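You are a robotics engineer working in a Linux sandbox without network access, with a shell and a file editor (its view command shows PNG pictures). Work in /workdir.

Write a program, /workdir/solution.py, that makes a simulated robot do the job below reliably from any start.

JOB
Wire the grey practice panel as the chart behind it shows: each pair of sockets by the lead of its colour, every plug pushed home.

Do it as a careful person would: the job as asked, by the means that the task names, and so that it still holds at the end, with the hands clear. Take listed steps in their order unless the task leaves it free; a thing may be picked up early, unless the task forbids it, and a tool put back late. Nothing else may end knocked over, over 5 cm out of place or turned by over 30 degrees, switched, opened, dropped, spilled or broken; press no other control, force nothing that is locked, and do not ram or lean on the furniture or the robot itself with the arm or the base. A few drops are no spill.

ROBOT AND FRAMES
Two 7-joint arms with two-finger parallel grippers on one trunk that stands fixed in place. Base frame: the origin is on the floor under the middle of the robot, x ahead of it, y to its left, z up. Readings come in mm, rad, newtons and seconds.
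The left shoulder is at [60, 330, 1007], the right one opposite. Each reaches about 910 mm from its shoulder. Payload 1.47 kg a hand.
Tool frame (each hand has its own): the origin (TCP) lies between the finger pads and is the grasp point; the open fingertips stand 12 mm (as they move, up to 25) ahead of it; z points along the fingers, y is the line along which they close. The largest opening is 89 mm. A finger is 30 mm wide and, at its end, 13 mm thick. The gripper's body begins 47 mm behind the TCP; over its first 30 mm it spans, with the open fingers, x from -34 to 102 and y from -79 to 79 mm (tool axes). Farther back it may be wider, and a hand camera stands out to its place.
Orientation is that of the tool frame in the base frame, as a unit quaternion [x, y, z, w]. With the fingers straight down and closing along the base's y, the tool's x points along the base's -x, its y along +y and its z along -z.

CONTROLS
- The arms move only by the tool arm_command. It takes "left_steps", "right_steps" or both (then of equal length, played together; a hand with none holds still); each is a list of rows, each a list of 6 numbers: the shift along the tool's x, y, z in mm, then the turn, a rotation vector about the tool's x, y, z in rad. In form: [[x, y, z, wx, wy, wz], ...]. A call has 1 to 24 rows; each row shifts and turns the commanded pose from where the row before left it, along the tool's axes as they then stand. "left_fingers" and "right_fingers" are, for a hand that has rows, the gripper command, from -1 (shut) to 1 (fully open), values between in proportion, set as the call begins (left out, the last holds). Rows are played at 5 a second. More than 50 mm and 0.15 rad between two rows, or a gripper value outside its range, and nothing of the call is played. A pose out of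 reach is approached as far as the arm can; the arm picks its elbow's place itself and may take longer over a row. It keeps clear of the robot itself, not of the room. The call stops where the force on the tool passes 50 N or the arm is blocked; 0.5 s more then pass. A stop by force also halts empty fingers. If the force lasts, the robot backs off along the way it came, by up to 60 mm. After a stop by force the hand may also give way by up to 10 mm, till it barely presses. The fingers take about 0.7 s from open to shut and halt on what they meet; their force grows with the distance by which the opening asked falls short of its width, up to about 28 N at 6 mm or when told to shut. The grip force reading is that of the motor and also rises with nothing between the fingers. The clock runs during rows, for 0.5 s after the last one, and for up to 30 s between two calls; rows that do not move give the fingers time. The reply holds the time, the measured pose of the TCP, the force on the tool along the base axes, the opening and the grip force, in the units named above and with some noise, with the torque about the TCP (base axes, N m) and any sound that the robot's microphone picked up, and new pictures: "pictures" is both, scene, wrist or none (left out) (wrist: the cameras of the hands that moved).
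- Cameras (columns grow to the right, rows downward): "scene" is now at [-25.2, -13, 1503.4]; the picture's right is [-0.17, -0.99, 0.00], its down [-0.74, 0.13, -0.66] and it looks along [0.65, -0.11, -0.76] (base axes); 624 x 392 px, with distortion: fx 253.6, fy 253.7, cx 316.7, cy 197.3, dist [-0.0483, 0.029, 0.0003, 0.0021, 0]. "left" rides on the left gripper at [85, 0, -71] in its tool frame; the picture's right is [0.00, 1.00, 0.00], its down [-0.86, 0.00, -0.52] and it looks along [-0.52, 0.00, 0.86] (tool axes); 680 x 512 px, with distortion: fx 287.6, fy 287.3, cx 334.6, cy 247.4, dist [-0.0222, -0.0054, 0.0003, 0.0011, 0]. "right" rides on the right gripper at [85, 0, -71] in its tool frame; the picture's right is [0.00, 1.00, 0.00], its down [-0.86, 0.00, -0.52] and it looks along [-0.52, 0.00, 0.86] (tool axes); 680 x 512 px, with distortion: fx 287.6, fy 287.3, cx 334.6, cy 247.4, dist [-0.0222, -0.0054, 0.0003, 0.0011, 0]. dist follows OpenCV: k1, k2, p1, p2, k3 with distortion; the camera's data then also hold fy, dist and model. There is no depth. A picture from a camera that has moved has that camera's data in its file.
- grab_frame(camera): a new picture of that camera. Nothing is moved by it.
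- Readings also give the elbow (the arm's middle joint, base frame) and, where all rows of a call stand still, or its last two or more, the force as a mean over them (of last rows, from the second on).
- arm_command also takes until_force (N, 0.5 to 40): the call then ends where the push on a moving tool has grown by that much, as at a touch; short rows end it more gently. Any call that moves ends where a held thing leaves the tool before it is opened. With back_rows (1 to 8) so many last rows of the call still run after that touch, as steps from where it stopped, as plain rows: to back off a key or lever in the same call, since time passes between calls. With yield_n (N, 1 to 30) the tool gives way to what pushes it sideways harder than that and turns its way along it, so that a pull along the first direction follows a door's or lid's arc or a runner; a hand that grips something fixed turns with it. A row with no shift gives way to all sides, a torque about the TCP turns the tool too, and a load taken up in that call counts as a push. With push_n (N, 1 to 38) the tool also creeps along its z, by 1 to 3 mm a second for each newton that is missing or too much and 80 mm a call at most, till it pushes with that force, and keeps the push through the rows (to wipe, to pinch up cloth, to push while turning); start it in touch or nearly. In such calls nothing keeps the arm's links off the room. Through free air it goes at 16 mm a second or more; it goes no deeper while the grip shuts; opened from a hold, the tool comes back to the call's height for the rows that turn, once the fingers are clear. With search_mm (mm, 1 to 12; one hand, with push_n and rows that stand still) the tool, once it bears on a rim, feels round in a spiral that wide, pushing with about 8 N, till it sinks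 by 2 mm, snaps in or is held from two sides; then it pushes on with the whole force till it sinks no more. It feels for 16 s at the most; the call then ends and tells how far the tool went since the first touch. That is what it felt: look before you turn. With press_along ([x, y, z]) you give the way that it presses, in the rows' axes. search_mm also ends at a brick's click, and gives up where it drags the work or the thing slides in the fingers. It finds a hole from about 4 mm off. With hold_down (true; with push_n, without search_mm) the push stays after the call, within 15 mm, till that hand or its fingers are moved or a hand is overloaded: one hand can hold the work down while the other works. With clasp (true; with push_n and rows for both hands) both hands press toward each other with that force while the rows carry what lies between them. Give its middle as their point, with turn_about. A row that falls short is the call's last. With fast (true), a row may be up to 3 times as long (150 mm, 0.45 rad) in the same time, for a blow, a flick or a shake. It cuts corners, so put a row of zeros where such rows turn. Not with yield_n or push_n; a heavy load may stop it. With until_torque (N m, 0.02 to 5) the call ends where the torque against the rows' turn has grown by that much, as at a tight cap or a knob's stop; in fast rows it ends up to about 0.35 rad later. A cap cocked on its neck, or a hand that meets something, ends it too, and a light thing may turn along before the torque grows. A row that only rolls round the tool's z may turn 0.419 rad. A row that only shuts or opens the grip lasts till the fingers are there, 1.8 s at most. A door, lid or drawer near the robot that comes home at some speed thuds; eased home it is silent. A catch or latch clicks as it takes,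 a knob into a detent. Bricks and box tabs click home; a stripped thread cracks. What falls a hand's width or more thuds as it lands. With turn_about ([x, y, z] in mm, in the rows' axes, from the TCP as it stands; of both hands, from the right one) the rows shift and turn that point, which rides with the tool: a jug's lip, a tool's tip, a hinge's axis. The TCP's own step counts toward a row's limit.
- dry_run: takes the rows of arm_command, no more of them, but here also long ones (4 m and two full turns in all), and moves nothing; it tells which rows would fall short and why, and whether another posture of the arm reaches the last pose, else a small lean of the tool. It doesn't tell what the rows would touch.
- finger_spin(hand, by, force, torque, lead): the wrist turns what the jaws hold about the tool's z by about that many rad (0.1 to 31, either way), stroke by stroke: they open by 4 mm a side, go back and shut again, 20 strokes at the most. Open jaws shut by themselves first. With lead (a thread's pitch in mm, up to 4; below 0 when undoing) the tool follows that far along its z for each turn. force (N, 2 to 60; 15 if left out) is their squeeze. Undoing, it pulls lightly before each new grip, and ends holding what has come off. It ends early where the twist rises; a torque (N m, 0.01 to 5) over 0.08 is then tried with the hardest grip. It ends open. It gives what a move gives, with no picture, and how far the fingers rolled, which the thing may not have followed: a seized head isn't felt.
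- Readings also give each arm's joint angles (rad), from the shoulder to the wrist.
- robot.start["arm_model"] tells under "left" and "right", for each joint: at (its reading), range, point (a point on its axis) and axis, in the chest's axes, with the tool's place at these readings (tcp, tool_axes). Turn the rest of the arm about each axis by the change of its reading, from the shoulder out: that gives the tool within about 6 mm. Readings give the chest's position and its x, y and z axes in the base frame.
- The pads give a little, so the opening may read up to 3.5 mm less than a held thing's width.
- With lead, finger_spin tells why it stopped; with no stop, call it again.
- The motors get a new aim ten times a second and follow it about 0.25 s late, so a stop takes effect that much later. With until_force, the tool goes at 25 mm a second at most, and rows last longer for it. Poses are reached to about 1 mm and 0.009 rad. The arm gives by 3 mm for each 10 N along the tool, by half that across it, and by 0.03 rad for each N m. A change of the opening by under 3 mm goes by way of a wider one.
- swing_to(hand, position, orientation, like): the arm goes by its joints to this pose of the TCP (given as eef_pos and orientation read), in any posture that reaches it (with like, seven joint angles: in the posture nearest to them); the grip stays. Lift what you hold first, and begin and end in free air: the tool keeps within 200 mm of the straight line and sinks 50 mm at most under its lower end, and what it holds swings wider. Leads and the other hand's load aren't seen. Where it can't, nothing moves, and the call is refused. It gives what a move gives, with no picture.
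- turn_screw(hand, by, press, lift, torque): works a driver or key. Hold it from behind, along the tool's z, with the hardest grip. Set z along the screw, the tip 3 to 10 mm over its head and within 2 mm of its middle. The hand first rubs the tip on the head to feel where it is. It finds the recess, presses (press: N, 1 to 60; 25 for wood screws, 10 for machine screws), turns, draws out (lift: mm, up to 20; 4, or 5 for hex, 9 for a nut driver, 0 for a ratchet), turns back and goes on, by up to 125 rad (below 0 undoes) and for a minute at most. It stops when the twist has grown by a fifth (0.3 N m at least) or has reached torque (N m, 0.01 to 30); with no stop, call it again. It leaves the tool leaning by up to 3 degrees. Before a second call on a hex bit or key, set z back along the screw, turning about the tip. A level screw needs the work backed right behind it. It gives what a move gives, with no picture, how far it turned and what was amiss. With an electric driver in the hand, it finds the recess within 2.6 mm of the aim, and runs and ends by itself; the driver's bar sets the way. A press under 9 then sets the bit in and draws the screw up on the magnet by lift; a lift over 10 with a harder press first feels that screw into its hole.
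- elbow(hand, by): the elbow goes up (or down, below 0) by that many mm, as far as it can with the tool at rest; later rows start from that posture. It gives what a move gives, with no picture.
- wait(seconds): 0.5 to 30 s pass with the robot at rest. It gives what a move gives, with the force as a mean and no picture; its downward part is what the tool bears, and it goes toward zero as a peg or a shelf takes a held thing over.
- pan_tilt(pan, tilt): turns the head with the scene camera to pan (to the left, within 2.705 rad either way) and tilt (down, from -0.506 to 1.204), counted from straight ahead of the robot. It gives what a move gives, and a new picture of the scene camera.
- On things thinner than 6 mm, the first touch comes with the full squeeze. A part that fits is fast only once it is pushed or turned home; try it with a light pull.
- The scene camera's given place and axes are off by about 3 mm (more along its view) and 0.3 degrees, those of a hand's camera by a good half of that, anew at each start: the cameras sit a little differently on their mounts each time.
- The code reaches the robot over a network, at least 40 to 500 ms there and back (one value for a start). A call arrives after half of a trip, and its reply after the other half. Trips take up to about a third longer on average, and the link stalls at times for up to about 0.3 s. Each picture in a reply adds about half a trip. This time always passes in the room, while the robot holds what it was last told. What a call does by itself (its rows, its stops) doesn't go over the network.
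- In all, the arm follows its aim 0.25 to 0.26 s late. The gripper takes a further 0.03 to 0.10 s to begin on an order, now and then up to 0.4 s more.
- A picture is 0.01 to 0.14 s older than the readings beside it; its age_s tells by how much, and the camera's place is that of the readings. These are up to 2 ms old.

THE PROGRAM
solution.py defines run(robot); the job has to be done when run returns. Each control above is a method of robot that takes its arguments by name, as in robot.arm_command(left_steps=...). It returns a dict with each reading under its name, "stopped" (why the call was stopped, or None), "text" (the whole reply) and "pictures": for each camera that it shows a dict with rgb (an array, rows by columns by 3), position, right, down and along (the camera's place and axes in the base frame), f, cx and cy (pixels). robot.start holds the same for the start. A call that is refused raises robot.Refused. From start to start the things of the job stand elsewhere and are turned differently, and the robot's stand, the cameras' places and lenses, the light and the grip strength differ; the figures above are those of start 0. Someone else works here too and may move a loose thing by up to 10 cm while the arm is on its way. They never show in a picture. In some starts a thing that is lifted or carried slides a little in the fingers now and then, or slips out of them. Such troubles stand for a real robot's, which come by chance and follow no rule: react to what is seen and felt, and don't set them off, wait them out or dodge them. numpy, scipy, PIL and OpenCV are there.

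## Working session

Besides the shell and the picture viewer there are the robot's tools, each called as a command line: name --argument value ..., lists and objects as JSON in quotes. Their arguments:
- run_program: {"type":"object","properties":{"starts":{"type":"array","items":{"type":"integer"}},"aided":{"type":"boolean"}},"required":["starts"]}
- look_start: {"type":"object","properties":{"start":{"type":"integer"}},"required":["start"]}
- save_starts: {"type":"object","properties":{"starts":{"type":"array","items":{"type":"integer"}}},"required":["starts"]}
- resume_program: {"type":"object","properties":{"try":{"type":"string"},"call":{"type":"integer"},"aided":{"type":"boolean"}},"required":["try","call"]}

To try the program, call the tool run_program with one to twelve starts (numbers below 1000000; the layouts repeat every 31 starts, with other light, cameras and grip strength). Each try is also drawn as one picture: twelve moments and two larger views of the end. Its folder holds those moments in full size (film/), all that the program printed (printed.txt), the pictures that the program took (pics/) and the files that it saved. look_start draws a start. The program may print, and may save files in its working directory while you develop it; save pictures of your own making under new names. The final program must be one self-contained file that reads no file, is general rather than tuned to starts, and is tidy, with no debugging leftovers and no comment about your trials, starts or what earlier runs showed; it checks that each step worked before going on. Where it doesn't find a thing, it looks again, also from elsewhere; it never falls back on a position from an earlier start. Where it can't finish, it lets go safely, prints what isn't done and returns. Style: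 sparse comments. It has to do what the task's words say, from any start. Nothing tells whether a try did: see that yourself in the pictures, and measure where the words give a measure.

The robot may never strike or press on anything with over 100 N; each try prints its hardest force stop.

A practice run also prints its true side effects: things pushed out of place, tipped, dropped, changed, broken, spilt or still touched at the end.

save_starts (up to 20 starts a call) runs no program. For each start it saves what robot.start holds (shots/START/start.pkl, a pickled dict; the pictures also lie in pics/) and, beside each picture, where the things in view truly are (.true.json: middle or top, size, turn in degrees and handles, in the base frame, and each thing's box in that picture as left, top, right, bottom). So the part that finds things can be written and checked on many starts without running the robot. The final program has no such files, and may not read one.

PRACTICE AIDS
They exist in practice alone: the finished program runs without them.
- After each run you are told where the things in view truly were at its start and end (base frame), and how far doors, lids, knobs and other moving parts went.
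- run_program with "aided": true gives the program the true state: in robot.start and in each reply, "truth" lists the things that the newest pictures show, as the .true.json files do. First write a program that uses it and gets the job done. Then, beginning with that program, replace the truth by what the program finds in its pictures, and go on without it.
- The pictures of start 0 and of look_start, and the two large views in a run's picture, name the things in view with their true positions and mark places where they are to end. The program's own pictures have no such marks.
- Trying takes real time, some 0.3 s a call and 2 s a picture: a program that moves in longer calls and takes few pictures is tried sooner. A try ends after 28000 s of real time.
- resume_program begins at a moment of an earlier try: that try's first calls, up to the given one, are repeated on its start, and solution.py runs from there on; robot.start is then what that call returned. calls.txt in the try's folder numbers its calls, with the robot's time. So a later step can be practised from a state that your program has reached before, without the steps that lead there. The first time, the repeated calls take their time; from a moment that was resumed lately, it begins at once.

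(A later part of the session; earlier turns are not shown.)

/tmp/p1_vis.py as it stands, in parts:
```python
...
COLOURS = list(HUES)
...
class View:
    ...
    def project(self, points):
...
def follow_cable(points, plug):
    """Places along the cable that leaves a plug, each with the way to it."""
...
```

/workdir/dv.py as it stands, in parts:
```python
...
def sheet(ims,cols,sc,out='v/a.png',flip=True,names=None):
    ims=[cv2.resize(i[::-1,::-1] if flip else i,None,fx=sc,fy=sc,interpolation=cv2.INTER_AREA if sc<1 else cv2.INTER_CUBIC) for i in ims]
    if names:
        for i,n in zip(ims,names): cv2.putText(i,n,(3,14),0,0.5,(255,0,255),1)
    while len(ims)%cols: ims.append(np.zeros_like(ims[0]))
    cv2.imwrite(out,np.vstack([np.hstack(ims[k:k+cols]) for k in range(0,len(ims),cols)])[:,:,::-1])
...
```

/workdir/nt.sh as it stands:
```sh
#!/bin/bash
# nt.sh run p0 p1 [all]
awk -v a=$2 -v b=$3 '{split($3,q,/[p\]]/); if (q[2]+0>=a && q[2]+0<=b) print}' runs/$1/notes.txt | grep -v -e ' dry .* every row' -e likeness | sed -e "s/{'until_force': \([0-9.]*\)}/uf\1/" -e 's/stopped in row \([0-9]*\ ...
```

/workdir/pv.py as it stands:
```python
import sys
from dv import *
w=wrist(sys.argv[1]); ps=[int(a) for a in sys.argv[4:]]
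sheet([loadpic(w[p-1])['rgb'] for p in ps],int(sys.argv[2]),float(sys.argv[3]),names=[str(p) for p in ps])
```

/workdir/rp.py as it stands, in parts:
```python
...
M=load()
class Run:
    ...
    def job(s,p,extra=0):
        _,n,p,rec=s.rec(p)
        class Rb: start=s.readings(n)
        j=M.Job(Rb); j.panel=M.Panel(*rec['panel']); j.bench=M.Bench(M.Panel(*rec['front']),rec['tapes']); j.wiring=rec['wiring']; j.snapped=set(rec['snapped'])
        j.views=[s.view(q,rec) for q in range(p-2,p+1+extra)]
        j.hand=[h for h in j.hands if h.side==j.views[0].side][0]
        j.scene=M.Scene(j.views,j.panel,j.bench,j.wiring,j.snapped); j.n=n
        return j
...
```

run_program --starts '[0,2,3,4,6,9,12,14,15,18,29,25]' --aided true

```text
start 0: the program ran to its end; ended at 58 s after 31 calls; force stops 0; side effects: none; picture: runs/013_start0/film.png
truly, at the start (base frame, mm): blue lead middle [466.0, 16.0, 744.0]; blue plug middle [545.0, 76.0, 746.0], turned -64.0 degrees; blue plug middle [562.0, 45.0, 747.0], turned -62.0 degrees; red lead middle [470.0, -9.0, 744.0]; red plug middle [567.0, -32.0, 746.0], turned -112.0 degrees; red plug middle [555.0, -63.0, 746.0], turned -112.0 degrees; yellow lead middle [459.0, -153.0, 743.0]; yellow plug middle [551.0, -116.0, 746.0], turned -78.0 degrees; yellow plug middle [559.0, -150.0, 746.0], turned -78.0 degrees; orange lead middle [462.0, -224.0, 743.0]; orange plug middle [556.0, -189.0, 746.0], turned -80.0 degrees; orange plug middle [562.0, -224.0, 746.0], turned -80.0 degrees; green lead middle [455.0, -329.0, 743.0]; green plug middle [552.0, -305.0, 746.0], turned -87.0 degrees; green plug middle [554.0, -340.0, 746.0], turned -87.0 degrees; brass spacer middle [428.0, 215.0, 749.0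], turned -90.0 degrees
truly, at the end (base frame, mm): blue lead middle [466.0, 16.0, 744.0]; blue plug middle [545.0, 76.0, 746.0], turned -64.0 degrees; blue plug middle [562.0, 45.0, 747.0], turned -62.0 degrees; red lead middle [470.0, -9.0, 744.0]; red plug middle [567.0, -32.0, 746.0], turned -112.0 degrees; red plug middle [555.0, -63.0, 746.0], turned -112.0 degrees; yellow lead middle [459.0, -153.0, 743.0]; yellow plug middle [551.0, -116.0, 746.0], turned -78.0 degrees; yellow plug middle [559.0, -150.0, 746.0], turned -78.0 degrees; orange lead middle [462.0, -224.0, 743.0]; orange plug middle [556.0, -189.0, 746.0], turned -80.0 degrees; orange plug middle [562.0, -224.0, 746.0], turned -80.0 degrees; green lead middle [455.0, -329.0, 743.0]; green plug middle [552.0, -305.0, 746.0], turned -87.0 degrees; green plug middle [554.0, -340.0, 746.0], turned -87.0 degrees; brass spacer middle [428.0, 270.0, 749.0], turned -90.0 degrees
All ten plugs are home.

start 2: the program ran to its end; ended at 49 s after 30 calls; force stops 0; side effects: none; picture: runs/013_start2/film.png
truly, at the start (base frame, mm): blue lead middle [381.0, 198.0, 744.0]; blue plug middle [480.0, 214.0, 746.0], turned -91.0 degrees; blue plug middle [480.0, 178.0, 746.0], turned -88.0 degrees; red lead middle [459.0, 222.0, 743.0]; red plug middle [561.0, 231.0, 746.0], turned -92.0 degrees; red plug middle [555.0, 196.0, 746.0], turned -94.0 degrees; yellow lead middle [398.0, 49.0, 743.0]; yellow plug middle [498.0, 54.0, 746.0], turned -97.0 degrees; yellow plug middle [493.0, 19.0, 746.0], turned -97.0 degrees; orange lead middle [394.0, -84.0, 743.0]; orange plug middle [483.0, -38.0, 746.0], turned -73.0 degrees; orange plug middle [493.0, -72.0, 746.0],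 turned -73.0 degrees; green lead middle [404.0, -179.0, 743.0]; green plug middle [495.0, -137.0, 746.0], turned -76.0 degrees; green plug middle [503.0, -171.0, 746.0], turned -76.0 degrees; practice panel middle [637.0, -11.0, 807.0], turned -89.0 degrees
truly, at the end (base frame, mm): blue lead middle [381.0, 198.0, 744.0]; blue plug middle [480.0, 214.0, 746.0], turned -91.0 degrees; blue plug middle [480.0, 178.0, 746.0], turned -88.0 degrees; red lead middle [459.0, 222.0, 743.0]; red plug middle [561.0, 231.0, 746.0], turned -92.0 degrees; red plug middle [555.0, 196.0, 746.0], turned -94.0 degrees; yellow lead middle [398.0, 49.0, 743.0]; yellow plug middle [498.0, 54.0, 746.0], turned -97.0 degrees; yellow plug middle [493.0, 19.0, 746.0], turned -97.0 degrees; orange lead middle [394.0, -84.0, 743.0]; orange plug middle [483.0, -38.0, 746.0], turned -73.0 degrees; orange plug middle [493.0, -72.0, 746.0], turned -73.0 degrees; green lead middle [404.0, -179.0, 743.0]; green plug middle [495.0, -137.0, 746.0], turned -76.0 degrees; green plug middle [503.0, -171.0, 746.0], turned -76.0 degrees; track bed middle [428.0, -405.0, 779.0], turned -90.0 degrees
All ten plugs are home.

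start 3: the program ran to its end; ended at 64 s after 30 calls; force stops 0; side effects: none; picture: runs/013_start3/film.png
truly, at the start (base frame, mm): blue lead middle [439.0, 113.0, 743.0]; blue plug middle [533.0, 79.0, 746.0], turned -120.0 degrees; blue plug middle [516.0, 49.0, 746.0], turned -120.0 degrees; red lead middle [388.0, -38.0, 743.0]; red plug middle [489.0, -32.0, 746.0], turned -97.0 degrees; red plug middle [484.0, -67.0, 746.0], turned -97.0 degrees; yellow lead middle [374.0, -153.0, 744.0]; yellow plug middle [470.0, -110.0, 746.0], turned -77.0 degrees; yellow plug middle [468.0, -145.0, 746.0], turned -70.0 degrees; orange lead middle [379.0, -201.0, 744.0]; orange plug middle [473.0, -190.0, 746.0], turned -94.0 degrees; orange plug middle [482.0, -215.0, 746.0], turned -90.0 degrees; green lead middle [349.0, -308.0, 743.0]; green plug middle [440.0, -266.0, 746.0], turned -75.0 degrees; green plug middle [449.0, -300.0, 746.0], turned -75.0 degrees; practice panel middle [657.0, -163.0, 807.0], turned -91.0 degrees
truly, at the end (base frame, mm): blue lead middle [439.0, 113.0, 743.0]; blue plug middle [533.0, 79.0, 746.0], turned -120.0 degrees; blue plug middle [516.0, 49.0, 746.0], turned -120.0 degrees; red lead middle [388.0, -38.0, 743.0]; red plug middle [489.0, -32.0, 746.0], turned -97.0 degrees; red plug middle [484.0, -67.0, 746.0], turned -97.0 degrees; yellow lead middle [374.0, -153.0, 744.0]; yellow plug middle [470.0, -110.0, 746.0], turned -77.0 degrees; yellow plug middle [468.0, -145.0, 746.0], turned -70.0 degrees; orange lead middle [379.0, -201.0, 744.0]; orange plug middle [473.0, -190.0, 746.0], turned -94.0 degrees; orange plug middle [482.0, -215.0, 746.0], turned -90.0 degrees; green lead middle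 [349.0, -308.0, 743.0]; green plug middle [440.0, -266.0, 746.0], turned -75.0 degrees; green plug middle [449.0, -300.0, 746.0], turned -75.0 degrees; camera foot middle [418.0, 385.0, 773.0], turned -90.0 degrees
All ten plugs are home.

start 4: the program ran to its end; ended at 58 s after 30 calls; force stops 0; side effects: none; picture: runs/013_start4/film.png
truly, at the start (base frame, mm): blue lead middle [532.0, 273.0, 743.0]; blue plug middle [630.0, 291.0, 746.0], turned -89.0 degrees; blue plug middle [630.0, 256.0, 746.0], turned -89.0 degrees; red lead middle [431.0, 94.0, 743.0]; red plug middle [523.0, 133.0, 746.0], turned -72.0 degrees; red plug middle [529.0, 110.0, 746.0], turned -73.0 degrees; yellow lead middle [431.0, 34.0, 743.0]; yellow plug middle [527.0, 34.0, 746.0], turned -105.0 degrees; yellow plug middle [530.0, 4.0, 746.0], turned -99.0 degrees; orange lead middle [440.0, -68.0, 744.0]; orange plug middle [535.0, -34.0, 746.0], turned -81.0 degrees; orange plug middle [538.0, -68.0, 746.0], turned -80.0 degrees; green lead middle [452.0, -115.0, 744.0]; green plug middle [545.0, -120.0, 746.0], turned -107.0 degrees; green plug middle [549.0, -158.0, 746.0], turned -108.0 degrees; brass spacer middle [428.0, 365.0, 749.0], turned -90.0 degrees
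truly, at the end (base frame, mm): blue lead middle [532.0, 273.0, 743.0]; blue plug middle [630.0, 291.0, 746.0], turned -89.0 degrees; blue plug middle [630.0, 256.0, 746.0], turned -89.0 degrees; red lead middle [431.0, 94.0, 743.0]; red plug middle [523.0, 133.0, 746.0], turned -72.0 degrees; red plug middle [529.0, 110.0, 746.0], turned -73.0 degrees; yellow lead middle [431.0, 34.0, 743.0]; yellow plug middle [527.0, 34.0, 746.0], turned -105.0 degrees; yellow plug middle [530.0, 4.0, 746.0], turned -99.0 degrees; orange lead middle [440.0, -68.0, 744.0]; orange plug middle [535.0, -34.0, 746.0], turned -81.0 degrees; orange plug middle [538.0, -68.0, 746.0], turned -80.0 degrees; green lead middle [452.0, -115.0, 744.0]; green plug middle [545.0, -120.0, 746.0], turned -107.0 degrees; green plug middle [549.0, -158.0, 746.0], turned -108.0 degrees; brass spacer middle [428.0, 420.0, 749.0], turned -90.0 degrees
All ten plugs are home.

start 6: the program ran to its end; ended at 50 s after 30 calls; force stops 0; side effects: none; picture: runs/013_start6/film.png
truly, at the start (base frame, mm): blue lead middle [389.0, 241.0, 743.0]; blue plug middle [478.0, 287.0, 746.0], turned -72.0 degrees; blue plug middle [488.0, 254.0, 746.0], turned -72.0 degrees; red lead middle [411.0, 168.0, 743.0]; red plug middle [507.0, 198.0, 746.0], turned -83.0 degrees; red plug middle [511.0, 163.0, 746.0], turned -83.0 degrees; yellow lead middle [396.0, 36.0, 744.0]; yellow plug middle [479.0, 91.0, 746.0], turned -66.0 degrees; yellow plug middle [493.0, 59.0, 746.0], turned -68.0 degrees; orange lead middle [399.0, 0.0, 744.0]; orange plug middle [500.0, 3.0, 746.0], turned -98.0 degrees; orange plug middle [494.0, -31.0, 746.0], turned -97.0 degrees; green lead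 middle [405.0, -148.0, 743.0]; green plug middle [490.0, -96.0, 746.0], turned -69.0 degrees; green plug middle [503.0, -128.0, 746.0], turned -69.0 degrees; brass spacer middle [378.0, 415.0, 749.0], turned -90.0 degrees
truly, at the end (base frame, mm): blue lead middle [389.0, 241.0, 743.0]; blue plug middle [478.0, 287.0, 746.0], turned -72.0 degrees; blue plug middle [488.0, 254.0, 746.0], turned -72.0 degrees; red lead middle [411.0, 168.0, 743.0]; red plug middle [507.0, 198.0, 746.0], turned -83.0 degrees; red plug middle [511.0, 163.0, 746.0], turned -83.0 degrees; yellow lead middle [396.0, 36.0, 744.0]; yellow plug middle [479.0, 91.0, 746.0], turned -66.0 degrees; yellow plug middle [493.0, 59.0, 746.0], turned -68.0 degrees; orange lead middle [399.0, 0.0, 744.0]; orange plug middle [500.0, 3.0, 746.0], turned -98.0 degrees; orange plug middle [494.0, -31.0, 746.0], turned -97.0 degrees; green lead middle [405.0, -148.0, 743.0]; green plug middle [490.0, -96.0, 746.0], turned -69.0 degrees; green plug middle [503.0, -128.0, 746.0], turned -69.0 degrees; brass spacer middle [378.0, 415.0, 749.0], turned -90.0 degrees
All ten plugs are home.

start 9: the program ran to its end; ended at 61 s after 30 calls; force stops 0; side effects: none; picture: runs/013_start9/film.png
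truly, at the start (base frame, mm): blue lead middle [429.0, 177.0, 743.0]; blue plug middle [526.0, 156.0, 746.0], turned -112.0 degrees; blue plug middle [513.0, 124.0, 746.0], turned -112.0 degrees; red lead middle [413.0, -2.0, 743.0]; red plug middle [510.0, 27.0, 746.0], turned -83.0 degrees; red plug middle [514.0, -8.0, 746.0], turned -83.0 degrees; yellow lead middle [384.0, -91.0, 743.0]; yellow plug middle [479.0, -58.0, 746.0], turned -81.0 degrees; yellow plug middle [484.0, -93.0, 746.0], turned -81.0 degrees; orange lead middle [373.0, -205.0, 743.0]; orange plug middle [451.0, -142.0, 746.0], turned -62.0 degrees; orange plug middle [468.0, -173.0, 747.0], turned -62.0 degrees; green lead middle [421.0, -234.0, 744.0]; green plug middle [517.0, -260.0, 746.0], turned -117.0 degrees; green plug middle [502.0, -291.0, 746.0], turned -116.0 degrees; brass spacer middle [378.0, 265.0, 749.0], turned -90.0 degrees
truly, at the end (base frame, mm): blue lead middle [429.0, 177.0, 743.0]; blue plug middle [526.0, 156.0, 746.0], turned -112.0 degrees; blue plug middle [513.0, 124.0, 746.0], turned -112.0 degrees; red lead middle [413.0, -2.0, 743.0]; red plug middle [510.0, 27.0, 746.0], turned -83.0 degrees; red plug middle [514.0, -8.0, 746.0], turned -83.0 degrees; yellow lead middle [384.0, -91.0, 743.0]; yellow plug middle [479.0, -58.0, 746.0], turned -81.0 degrees; yellow plug middle [484.0, -93.0, 746.0], turned -81.0 degrees; orange lead middle [373.0, -205.0, 743.0]; orange plug middle [451.0, -142.0, 746.0], turned -62.0 degrees; orange plug middle [468.0, -173.0, 747.0], turned -62.0 degrees; green lead middle [421.0, -234.0, 744.0]; green plug middle [517.0, -260.0, 746.0], turned -117.0 degrees; green plug middle [502.0, -291.0, 746.0], turned -116.0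 degrees; brass spacer middle [378.0, 320.0, 749.0], turned -90.0 degrees
All ten plugs are home.

start 12: the program ran to its end; ended at 50 s after 30 calls; force stops 0; side effects: none; picture: runs/013_start12/film.png
truly, at the start (base frame, mm): blue lead middle [440.0, 26.0, 743.0]; blue plug middle [536.0, 53.0, 746.0], turned -84.0 degrees; blue plug middle [539.0, 18.0, 746.0], turned -84.0 degrees; red lead middle [420.0, -75.0, 743.0]; red plug middle [508.0, -27.0, 746.0], turned -71.0 degrees; red plug middle [519.0, -60.0, 746.0], turned -71.0 degrees; yellow lead middle [475.0, -132.0, 743.0]; yellow plug middle [575.0, -120.0, 746.0], turned -93.0 degrees; yellow plug middle [573.0, -155.0, 746.0], turned -93.0 degrees; orange lead middle [545.0, -282.0, 743.0]; orange plug middle [632.0, -292.0, 746.0], turned -87.0 degrees; orange plug middle [634.0, -327.0, 746.0], turned -87.0 degrees; green lead middle [455.0, -335.0, 743.0]; green plug middle [550.0, -302.0, 746.0], turned -81.0 degrees; green plug middle [555.0, -337.0, 746.0], turned -81.0 degrees; brass spacer middle [428.0, 215.0, 749.0], turned -90.0 degrees
truly, at the end (base frame, mm): blue lead middle [440.0, 26.0, 743.0]; blue plug middle [536.0, 53.0, 746.0], turned -84.0 degrees; blue plug middle [539.0, 18.0, 746.0], turned -84.0 degrees; red lead middle [420.0, -75.0, 743.0]; red plug middle [508.0, -27.0, 746.0], turned -71.0 degrees; red plug middle [519.0, -60.0, 746.0], turned -71.0 degrees; yellow lead middle [475.0, -132.0, 743.0]; yellow plug middle [575.0, -120.0, 746.0], turned -93.0 degrees; yellow plug middle [573.0, -155.0, 746.0], turned -93.0 degrees; orange lead middle [545.0, -282.0, 743.0]; orange plug middle [632.0, -292.0, 746.0], turned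 -87.0 degrees; orange plug middle [634.0, -327.0, 746.0], turned -87.0 degrees; green lead middle [455.0, -335.0, 743.0]; green plug middle [550.0, -302.0, 746.0], turned -81.0 degrees; green plug middle [555.0, -337.0, 746.0], turned -81.0 degrees; camera foot middle [468.0, 385.0, 773.0], turned -90.0 degrees
All ten plugs are home.

start 14: the program ran to its end; ended at 48 s after 30 calls; force stops 0; side effects: none; picture: runs/013_start14/film.png
truly, at the start (base frame, mm): blue lead middle [504.0, 306.0, 743.0]; blue plug middle [604.0, 310.0, 746.0], turned -98.0 degrees; blue plug middle [599.0, 275.0, 746.0], turned -98.0 degrees; red lead middle [467.0, 149.0, 743.0]; red plug middle [556.0, 195.0, 746.0], turned -73.0 degrees; red plug middle [567.0, 161.0, 746.0], turned -73.0 degrees; yellow lead middle [448.0, 87.0, 744.0]; yellow plug middle [548.0, 105.0, 747.0], turned -87.0 degrees; yellow plug middle [544.0, 72.0, 747.0], turned -87.0 degrees; orange lead middle [413.0, 56.0, 743.0]; orange plug middle [510.0, 32.0, 747.0], turned -112.0 degrees; orange plug middle [495.0, 0.0, 746.0], turned -117.0 degrees; green lead middle [485.0, -150.0, 743.0]; green plug middle [576.0, -108.0, 746.0], turned -75.0 degrees; green plug middle [584.0, -142.0, 746.0], turned -75.0 degrees; brass spacer middle [428.0, 415.0, 749.0], turned -90.0 degrees
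truly, at the end (base frame, mm): blue lead middle [504.0, 306.0, 743.0]; blue plug middle [604.0, 310.0, 746.0], turned -98.0 degrees; blue plug middle [599.0, 275.0, 746.0], turned -98.0 degrees; red lead middle [467.0, 149.0, 743.0]; red plug middle [556.0, 195.0, 746.0], turned -73.0 degrees; red plug middle [567.0, 161.0, 746.0], turned -73.0 degrees; yellow lead middle [448.0, 87.0, 744.0]; yellow plug middle [548.0, 105.0, 747.0], turned -87.0 degrees; yellow plug middle [544.0, 72.0, 747.0], turned -87.0 degrees; orange lead middle [413.0, 56.0, 743.0]; orange plug middle [510.0, 32.0, 747.0], turned -112.0 degrees; orange plug middle [495.0, 0.0, 746.0], turned -117.0 degrees; green lead middle [485.0, -150.0, 743.0]; green plug middle [576.0, -108.0, 746.0], turned -75.0 degrees; green plug middle [584.0, -142.0, 746.0], turned -75.0 degrees; track bed middle [478.0, -355.0, 779.0], turned -90.0 degrees
All ten plugs are home.

start 15: the program ran to its end; ended at 49 s after 30 calls; force stops 0; side effects: none; picture: runs/013_start15/film.png
truly, at the start (base frame, mm): blue lead middle [399.0, 219.0, 743.0]; blue plug middle [498.0, 209.0, 746.0], turned -106.0 degrees; blue plug middle [489.0, 175.0, 746.0], turned -106.0 degrees; red lead middle [448.0, 107.0, 743.0]; red plug middle [547.0, 126.0, 746.0], turned -87.0 degrees; red plug middle [547.0, 90.0, 746.0], turned -92.0 degrees; yellow lead middle [421.0, 69.0, 744.0]; yellow plug middle [513.0, 33.0, 746.0], turned -118.0 degrees; yellow plug middle [501.0, 11.0, 746.0], turned -116.0 degrees; orange lead middle [425.0, -42.0, 743.0]; orange plug middle [525.0, -40.0, 746.0], turned -99.0 degrees; orange plug middle [519.0, -74.0, 746.0], turned -99.0 degrees; green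 lead middle [558.0, -168.0, 743.0]; green plug middle [648.0, -213.0, 746.0], turned -126.0 degrees; green plug middle [627.0, -241.0, 746.0], turned -126.0 degrees; brass spacer middle [428.0, 365.0, 749.0], turned -90.0 degrees
truly, at the end (base frame, mm): blue lead middle [399.0, 219.0, 743.0]; blue plug middle [498.0, 209.0, 746.0], turned -106.0 degrees; blue plug middle [489.0, 175.0, 746.0], turned -106.0 degrees; red lead middle [448.0, 107.0, 743.0]; red plug middle [547.0, 126.0, 746.0], turned -87.0 degrees; red plug middle [547.0, 90.0, 746.0], turned -92.0 degrees; yellow lead middle [421.0, 69.0, 744.0]; yellow plug middle [513.0, 33.0, 746.0], turned -118.0 degrees; yellow plug middle [501.0, 11.0, 746.0], turned -116.0 degrees; orange lead middle [425.0, -42.0, 743.0]; orange plug middle [525.0, -40.0, 746.0], turned -99.0 degrees; orange plug middle [519.0, -74.0, 746.0], turned -99.0 degrees; green lead middle [558.0, -168.0, 743.0]; green plug middle [648.0, -213.0, 746.0], turned -126.0 degrees; green plug middle [627.0, -241.0, 746.0], turned -126.0 degrees; brass spacer middle [428.0, 420.0, 749.0], turned -90.0 degrees
All ten plugs are home.

start 18: the program ran to its end; ended at 52 s after 30 calls; force stops 0; side effects: none; picture: runs/013_start18/film.png
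truly, at the start (base frame, mm): blue lead middle [447.0, 214.0, 743.0]; blue plug middle [547.0, 214.0, 746.0], turned -100.0 degrees; blue plug middle [541.0, 179.0, 746.0], turned -100.0 degrees; red lead middle [445.0, 66.0, 743.0]; red plug middle [525.0, 127.0, 746.0], turned -62.0 degrees; red plug middle [541.0, 96.0, 746.0], turned -62.0 degrees; yellow lead middle [440.0, -10.0, 744.0]; yellow plug middle [533.0, 35.0, 746.0], turned -69.0 degrees; yellow plug middle [535.0, 4.0, 746.0], turned -72.0 degrees; orange lead middle [467.0, -51.0, 743.0]; orange plug middle [566.0, -43.0, 746.0], turned -92.0 degrees; orange plug middle [563.0, -74.0, 746.0], turned -97.0 degrees; green lead middle [610.0, -251.0, 743.0]; green plug middle [687.0, -196.0, 746.0], turned -53.0 degrees; green plug middle [708.0, -223.0, 746.0], turned -53.0 degrees; brass spacer middle [428.0, 365.0, 749.0], turned -90.0 degrees
truly, at the end (base frame, mm): blue lead middle [447.0, 214.0, 743.0]; blue plug middle [547.0, 214.0, 746.0], turned -100.0 degrees; blue plug middle [541.0, 179.0, 746.0], turned -100.0 degrees; red lead middle [445.0, 66.0, 743.0]; red plug middle [525.0, 127.0, 746.0], turned -62.0 degrees; red plug middle [541.0, 96.0, 746.0], turned -62.0 degrees; yellow lead middle [440.0, -10.0, 744.0]; yellow plug middle [533.0, 35.0, 746.0], turned -69.0 degrees; yellow plug middle [535.0, 4.0, 746.0], turned -72.0 degrees; orange lead middle [467.0, -51.0, 743.0]; orange plug middle [566.0, -43.0, 746.0], turned -92.0 degrees; orange plug middle [563.0, -74.0, 746.0], turned -97.0 degrees; green lead middle [610.0, -251.0, 743.0]; green plug middle [687.0, -196.0, 746.0], turned -53.0 degrees; green plug middle [708.0, -223.0, 746.0], turned -53.0 degrees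; brass spacer middle [428.0, 420.0, 749.0], turned -90.0 degrees
All ten plugs are home.

start 29: the program ran to its end; ended at 50 s after 30 calls; force stops 0; side effects: none; picture: runs/013_start29/film.png
truly, at the start (base frame, mm): blue lead middle [444.0, 114.0, 743.0]; blue plug middle [541.0, 138.0, 746.0], turned -87.0 degrees; blue plug middle [543.0, 103.0, 746.0], turned -87.0 degrees; red lead middle [410.0, 12.0, 743.0]; red plug middle [512.0, 39.0, 746.0], turned -77.0 degrees; red plug middle [503.0, 15.0, 746.0], turned -74.0 degrees; yellow lead middle [426.0, -77.0, 747.0]; yellow plug middle [521.0, -47.0, 746.0], turned 111.0 degrees; yellow plug middle [521.0, -84.0, 747.0], turned 83.0 degrees; orange lead middle [456.0, -145.0, 743.0]; orange plug middle [554.0, -125.0, 746.0], turned -89.0 degrees; orange plug middle [555.0, -160.0, 746.0], turned -89.0 degrees; green lead middle [496.0, -281.0, 743.0]; green plug middle [594.0, -266.0, 746.0], turned -92.0 degrees; green plug middle [593.0, -301.0, 746.0], turned -92.0 degrees; brass spacer middle [428.0, 265.0, 749.0], turned -90.0 degrees
truly, at the end (base frame, mm): blue lead middle [444.0, 114.0, 743.0]; blue plug middle [541.0, 138.0, 746.0], turned -87.0 degrees; blue plug middle [543.0, 103.0, 746.0], turned -87.0 degrees; red lead middle [410.0, 12.0, 743.0]; red plug middle [512.0, 39.0, 746.0], turned -77.0 degrees; red plug middle [503.0, 15.0, 746.0], turned -74.0 degrees; yellow lead middle [426.0, -77.0, 747.0]; yellow plug middle [521.0, -47.0, 746.0], turned 111.0 degrees; yellow plug middle [521.0, -84.0, 747.0], turned 83.0 degrees; orange lead middle [456.0, -145.0, 743.0]; orange plug middle [554.0, -125.0, 746.0], turned -89.0 degrees; orange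 plug middle [555.0, -160.0, 746.0], turned -89.0 degrees; green lead middle [496.0, -281.0, 743.0]; green plug middle [594.0, -266.0, 746.0], turned -92.0 degrees; green plug middle [593.0, -301.0, 746.0], turned -92.0 degrees; brass spacer middle [428.0, 320.0, 749.0], turned -90.0 degrees
All ten plugs are home.

start 25: the program ran to its end; ended at 62 s after 30 calls; force stops 0; side effects: none; picture: runs/013_start25/film.png
truly, at the start (base frame, mm): blue lead middle [461.0, 157.0, 743.0]; blue plug middle [558.0, 179.0, 746.0], turned -87.0 degrees; blue plug middle [560.0, 144.0, 746.0], turned -87.0 degrees; red lead middle [417.0, -11.0, 744.0]; red plug middle [507.0, 35.0, 746.0], turned -70.0 degrees; red plug middle [516.0, 1.0, 746.0], turned -73.0 degrees; yellow lead middle [418.0, -62.0, 743.0]; yellow plug middle [518.0, -62.0, 746.0], turned -99.0 degrees; yellow plug middle [512.0, -97.0, 746.0], turned -101.0 degrees; orange lead middle [396.0, -156.0, 743.0]; orange plug middle [496.0, -147.0, 746.0], turned -95.0 degrees; orange plug middle [493.0, -182.0, 746.0], turned -95.0 degrees; green lead middle [421.0, -286.0, 743.0]; green plug middle [519.0, -265.0, 746.0], turned -88.0 degrees; green plug middle [520.0, -300.0, 746.0], turned -88.0 degrees
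truly, at the end (base frame, mm): blue lead middle [461.0, 157.0, 743.0]; blue plug middle [558.0, 179.0, 746.0], turned -87.0 degrees; blue plug middle [560.0, 144.0, 746.0], turned -87.0 degrees; red lead middle [417.0, -11.0, 744.0]; red plug middle [507.0, 35.0, 746.0], turned -70.0 degrees; red plug middle [516.0, 1.0, 746.0], turned -73.0 degrees; yellow lead middle [418.0, -62.0, 743.0]; yellow plug middle [518.0, -62.0, 746.0], turned -99.0 degrees; yellow plug middle [512.0, -97.0, 746.0], turned -101.0 degrees; orange lead middle [396.0, -156.0, 743.0]; orange plug middle [496.0, -147.0, 746.0], turned -95.0 degrees; orange plug middle [493.0, -182.0, 746.0], turned -95.0 degrees; green lead middle [421.0, -286.0, 743.0]; green plug middle [519.0, -265.0, 746.0], turned -88.0 degrees; green plug middle [520.0, -300.0, 746.0], turned -88.0 degrees; brass spacer middle [378.0, 320.0, 749.0], turned -90.0 degrees
All ten plugs are home.
```

```bash
cd /workdir && cat > t16.py <<'E'
from rp import *
import pickle
S=[0,2,3,4,6,9,12,14,15,18,29,25]
J={}
for s in S:
    r=Run(f'013_start{s}'); j=r.job(13); J[s]=j
ims=[]
for s,j in J.items():
    sc=j.scene; v=min(j.views[:2],key=lambda v:0)
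    # crossing places
    from scipy.spatial import cKDTree
    best=[]
    for a in range(5):
        for b in range(a):
            d,i=cKDTree(sc.leads[a][:,:2]).query(sc.leads[b][:,:2]); 
            if d.min()<8: best.append(sc.leads[b][d<d.min()+3].mean(0))
    c=best[-1] if best else sc.leads[0].mean(0)
    for v in j.views[:2]:
        im=cv2.resize(v.raw,None,fx=3,fy=3,interpolation=cv2.INTER_CUBIC)
        for k,ps in sc.loose.items():
            for p in ps:
                pl=np.array([q for w,q in M.follow_cable(sc.leads[k],p) if w<155])
                if len(pl):
                    for u in v.project(pl)[0]: cv2.circle(im,tuple(((u+.5)*3).astype(int)),1,(255,255,255),-1)
        u=(v.project(c)[0]*3).astype(int); im=cv2.copyMakeBorder(im,200,200,200,200,0)
        ims.append(im[u[1]+200-130:u[1]+200+130,u[0]+200-115:u[0]+200+115].copy())
    print(s,[(M.COLOURS[k][0],[ (round(p.score,2),int(max([w for w,_ in M.follow_cable(sc.leads[k],p)]+[0]))) for p in ps]) for k,ps in sc.loose.items()])
sheet(ims,6,1,names=[str(s) for s in S for _ in (0,1)])
E
python3 t16.py
```

```text
0 [('r', [(0.91, 288), (0.89, 289)]), ('o', [(0.94, 135), (0.94, 150)]), ('y', [(0.94, 139), (0.92, 286)]), ('g', [(0.87, 176), (0.85, 137)]), ('b', [(0.9, 287), (0.85, 290)])]
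2 [('r', [(0.92, 146), (0.91, 125)]), ('o', [(0.92, 151), (0.92, 132)]), ('y', [(0.94, 286), (0.93, 286)]), ('g', [(0.82, 285), (0.8, 286)]), ('b', [(0.9, 116), (0.86, 105)])]
3 [('r', [(0.9, 286), (0.9, 285)]), ('o', [(0.9, 285), (0.89, 285)]), ('y', [(0.93, 287), (0.92, 286)]), ('g', [(0.88, 59), (0.86, 87)]), ('b', [(0.9, 150), (0.89, 126)])]
4 [('r', [(0.9, 291), (0.9, 286)]), ('o', [(0.94, 286), (0.94, 291)]), ('y', [(0.93, 142), (0.93, 286)]), ('g', [(0.81, 150), (0.77, 133)]), ('b', [(0.86, 287), (0.71, 290)])]
6 [('r', [(0.94, 288), (0.94, 285)]), ('o', [(0.91, 142), (0.89, 146)]), ('y', [(0.89, 131), (0.88, 289)]), ('g', [(0.88, 135), (0.88, 286)]), ('b', [(0.87, 292), (0.86, 285)])]
9 [('r', [(0.94, 291), (0.92, 290)]), ('o', [(0.94, 129), (0.93, 290)]), ('y', [(0.92, 287), (0.92, 146)]), ('g', [(0.87, 290), (0.83, 285)]), ('b', [(0.92, 286), (0.91, 293)])]
12 [('r', [(0.91, 288), (0.89, 288)]), ('o', [(0.86, 285), (0.85, 285)]), ('y', [(0.9, 289), (0.87, 287)]), ('g', [(0.79, 133), (0.77, 127)]), ('b', [(0.86, 149), (0.85, 133)])]
14 [('r', [(0.95, 289), (0.94, 286)]), ('o', [(0.96, 138), (0.94, 148)]), ('y', [(0.91, 147), (0.9, 149)]), ('g', [(0.94, 288), (0.92, 287)]), ('b', [(0.94, 287), (0.93, 156)])]
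15 [('r', [(0.96, 151), (0.94, 136)]), ('o', [(0.84, 144), (0.82, 290)]), ('y', [(0.89, 146), (0.82, 147)]), ('g', [(0.81, 288), (0.8, 292)]), ('b', [(0.95, 105), (0.94, 121)])]
18 [('r', [(0.92, 286), (0.92, 161)]), ('o', [(0.94, 154), (0.94, 143)]), ('y', [(0.93, 149), (0.92, 138)]), ('g', [(0.7, 142), (0.68, 130)]), ('b', [(0.92, 140), (0.88, 151)])]
29 [('r', [(0.94, 286), (0.93, 286)]), ('o', [(0.93, 147), (0.93, 287)]), ('y', [(0.94, 288), (0.9, 289)]), ('g', [(0.87, 292), (0.85, 285)]), ('b', [(0.9, 285), (0.88, 287)])]
25 [('r', [(0.94, 294), (0.9, 290)]), ('o', [(0.94, 292), (0.94, 287)]), ('y', [(0.93, 135), (0.92, 146)]), ('g', [(0.89, 286), (0.88, 289)]), ('b', [(0.9, 287), (0.89, 289)])]
```

View /workdir/v/a.png

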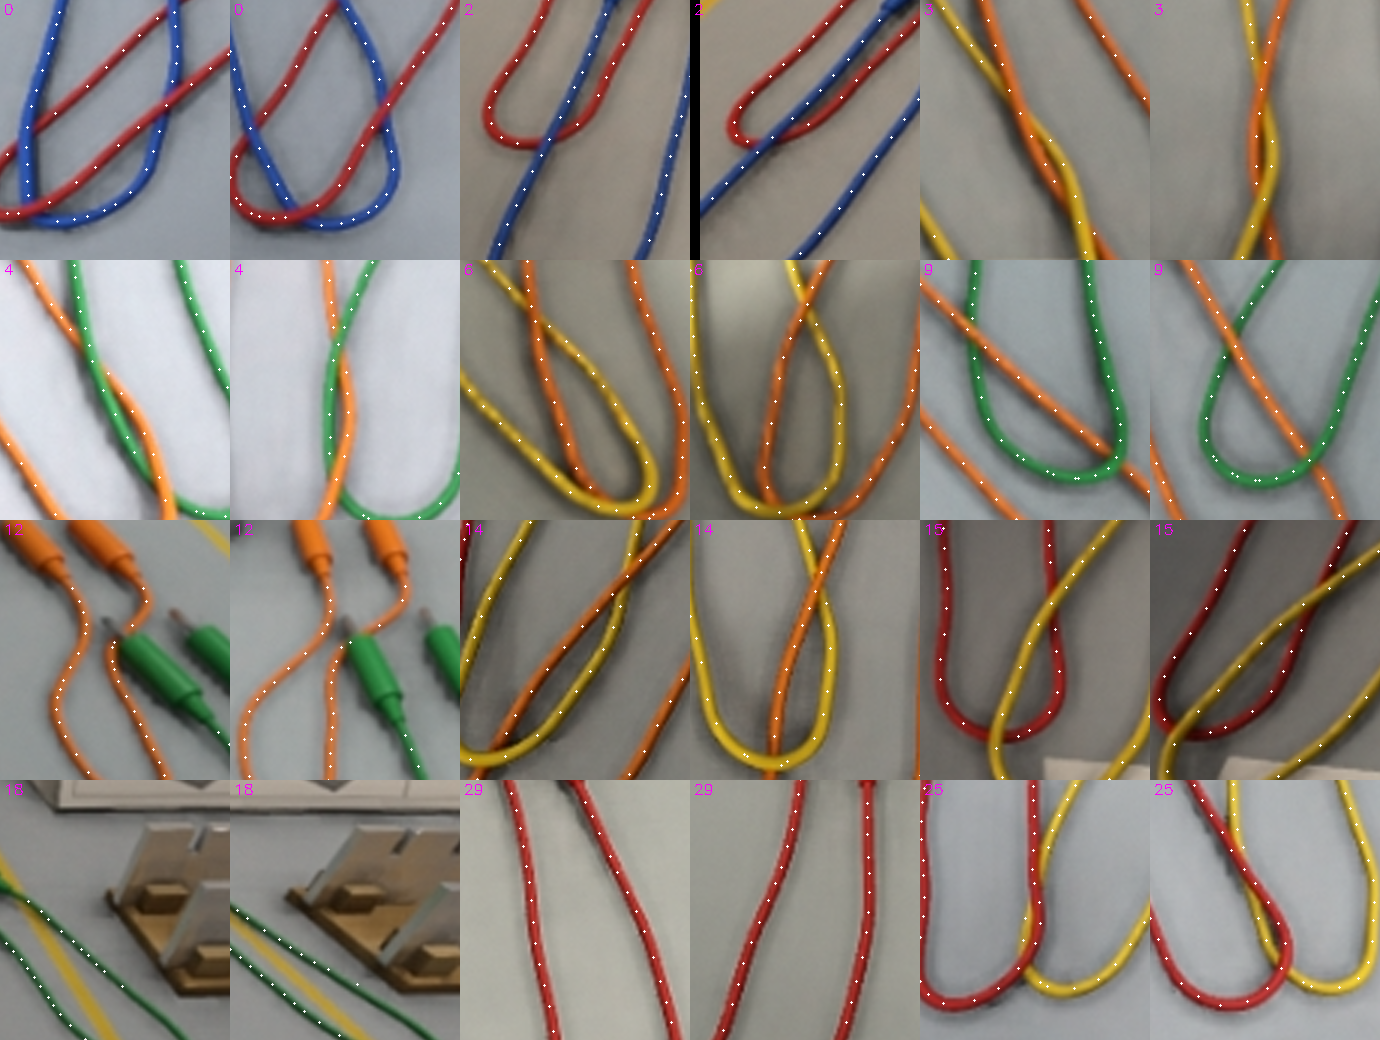

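```bash
cd /workdir && ./nt.sh 012_start5 120 125 all | cut -c1-170 | head -40; python3 pv.py 012_start5 2 0.9 121 122 123 124
```

```text
[485 p120] SURVEY [622.3 -26.5 739. ] 0.64 seated 00:-0.2/-0.6/0.75 12:0.1/-1.4/0.65 03:-0.3/-1.6/0.62 10:0.0/-1.2/0.70 01:0.1/-0.1/0.63 02:-0.6/-0.5/0.49 11:0.1/-1.3/0.8
[485 p120] loose y(-83,100,7.1 h51 t-1 0.82)
[486 p120] MOVE yellow (1, 4) left shift cable 1.12 [-147.1 32.4 24.5] yaw 1
[487 p120] mv l [409.9 3.5 930. ] 1 err [ 1.7 -0.5 1. ] 0.4 F [-0.5 -0.5 -0.2] w 19.90 
[488 p120] mv l [409.9 3.5 858. ] 1 err [-0.2 -0.3 -0.5] -0.2 F [-0. -0.1 -0.2] w 19.90 
[489 p121] closer [ 4.6 1. -1.2] turn 24.01 pitch 0.00 cost 0.22 0.34 entry [0. 0. 0.] exit [0. 0. 1.] z 781.84 None
[491 p121] mv l [414.5 4.4 930. ] 25 err [-0.4 0.3 -0.1] -0.1 F [0. 0.2 0. ] w 19.90 
[492 p121] mv l [414.5 4.4 858. ] 25 err [-0.7 -0.2 0.2] 0.2 F [ 0.3 -0.1 -0.4] w 19.90 
[493 p122] closer [-0.5 0.2 -0.1] turn -1.27 pitch 0.00 cost 0.34 0.34 entry [0. 0. 0.] exit [0. 0. 1.] z 781.72 None
[494 p122] mv l [414. 4.6 798.7] 24 err [-1. -0.2 -0.1] -0.3 F [-0.5 -0.5 0.2] w 19.90 uf4.0 
[495 p122] mv l [414. 4.6 798.7] 24 err [ 1.2 0.1 -0.1] -0.3 F [-0.5 -0.4 0.7] w 19.90 uf4.0 
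[496 p122] mv l [414. 4.6 798.7] 24 err [ 0.1 -0.2 -0. ] 0.2 F [-0.7 -0.6 0.2] w 19.90 uf4.0 
[497 p122] mv l [414. 4.6 781.7] 24 err [-0.5 -0.1 0.3] 0.2 F [-0. 0.1 0.1] w 19.90 uf4.0 
[498 p122] width 2.60
[498 p122] spot [-165.8 48.2 1. ] 24.37
[499 p122] mv l [391.1 19.1 858. ] 24 err [ 0.2 1.2 -0.5] -0.4 F [-0.7 -0.3 -0.7] w 2.60 uf6.0 
[500 p122] mv l [391.1 19.1 766. ] 24 err [ 1.3 -0.7 4.5] 0.0 F [-0.3 -0.2 2.2] w 2.60 uf4.0 STOP r3
[502 p122] mv l [392.4 18.4 815.6] 24 err [-0.8 -0.5 -0.5] 0.0 F [ 0.2 0.5 -0.5] w 19.30 uf4.0 
[503 p122] mv l [391.6 17.9 940. ] 24 err [ 4.5 2.2 -4.2] 0.3 F [ 11.4 -0.1 -12.3] w 19.10 
[504 p122] mv l [407.9 -78.8 959. ] 1 err [-0.6 2.5 -1.7] -0.1 F [ 6. 5.2 -9.4] w 1.90 
[506 p123] mv l [405.7 121.2 959. ] 1 err [-2. -5.2 -0.3] 0.1 F [ 5.8 -5.9 -10.6] w 1.90 
[508 p124] mv l [511.8 22.4 959. ] 1 err [-2.9 0.9 2.2] 0.0 F [ 0.2 0.2 -0.1] w 1.90 
[509 p125] SURVEY [606.3 -33. 739. ] 6.33 seated 00:0.0/-2.2/0.83 12:0.1/-0.7/0.53 03:-0.2/-0.8/0.70 10:-0.1/0.2/0.63 01:-0.5/0.0/0.00 02:-0.0/-0.9/0.61 11:0.2/-2.1/0.70 
[509 p125] loose 
[510 p125] mv l [ 330. 400. 1030.] 0 err [ 0.7 -1.8 -3.6] 0.1 F [ 2.2 -3.2 -11.1] w 1.90 
[511 p125] mv r [ 422.4 -325.1 959. ] 6 err [-0. -0.8 -0.2] 0.0 F [ 0.8 -0.1 -0.3] w 0.00 
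```

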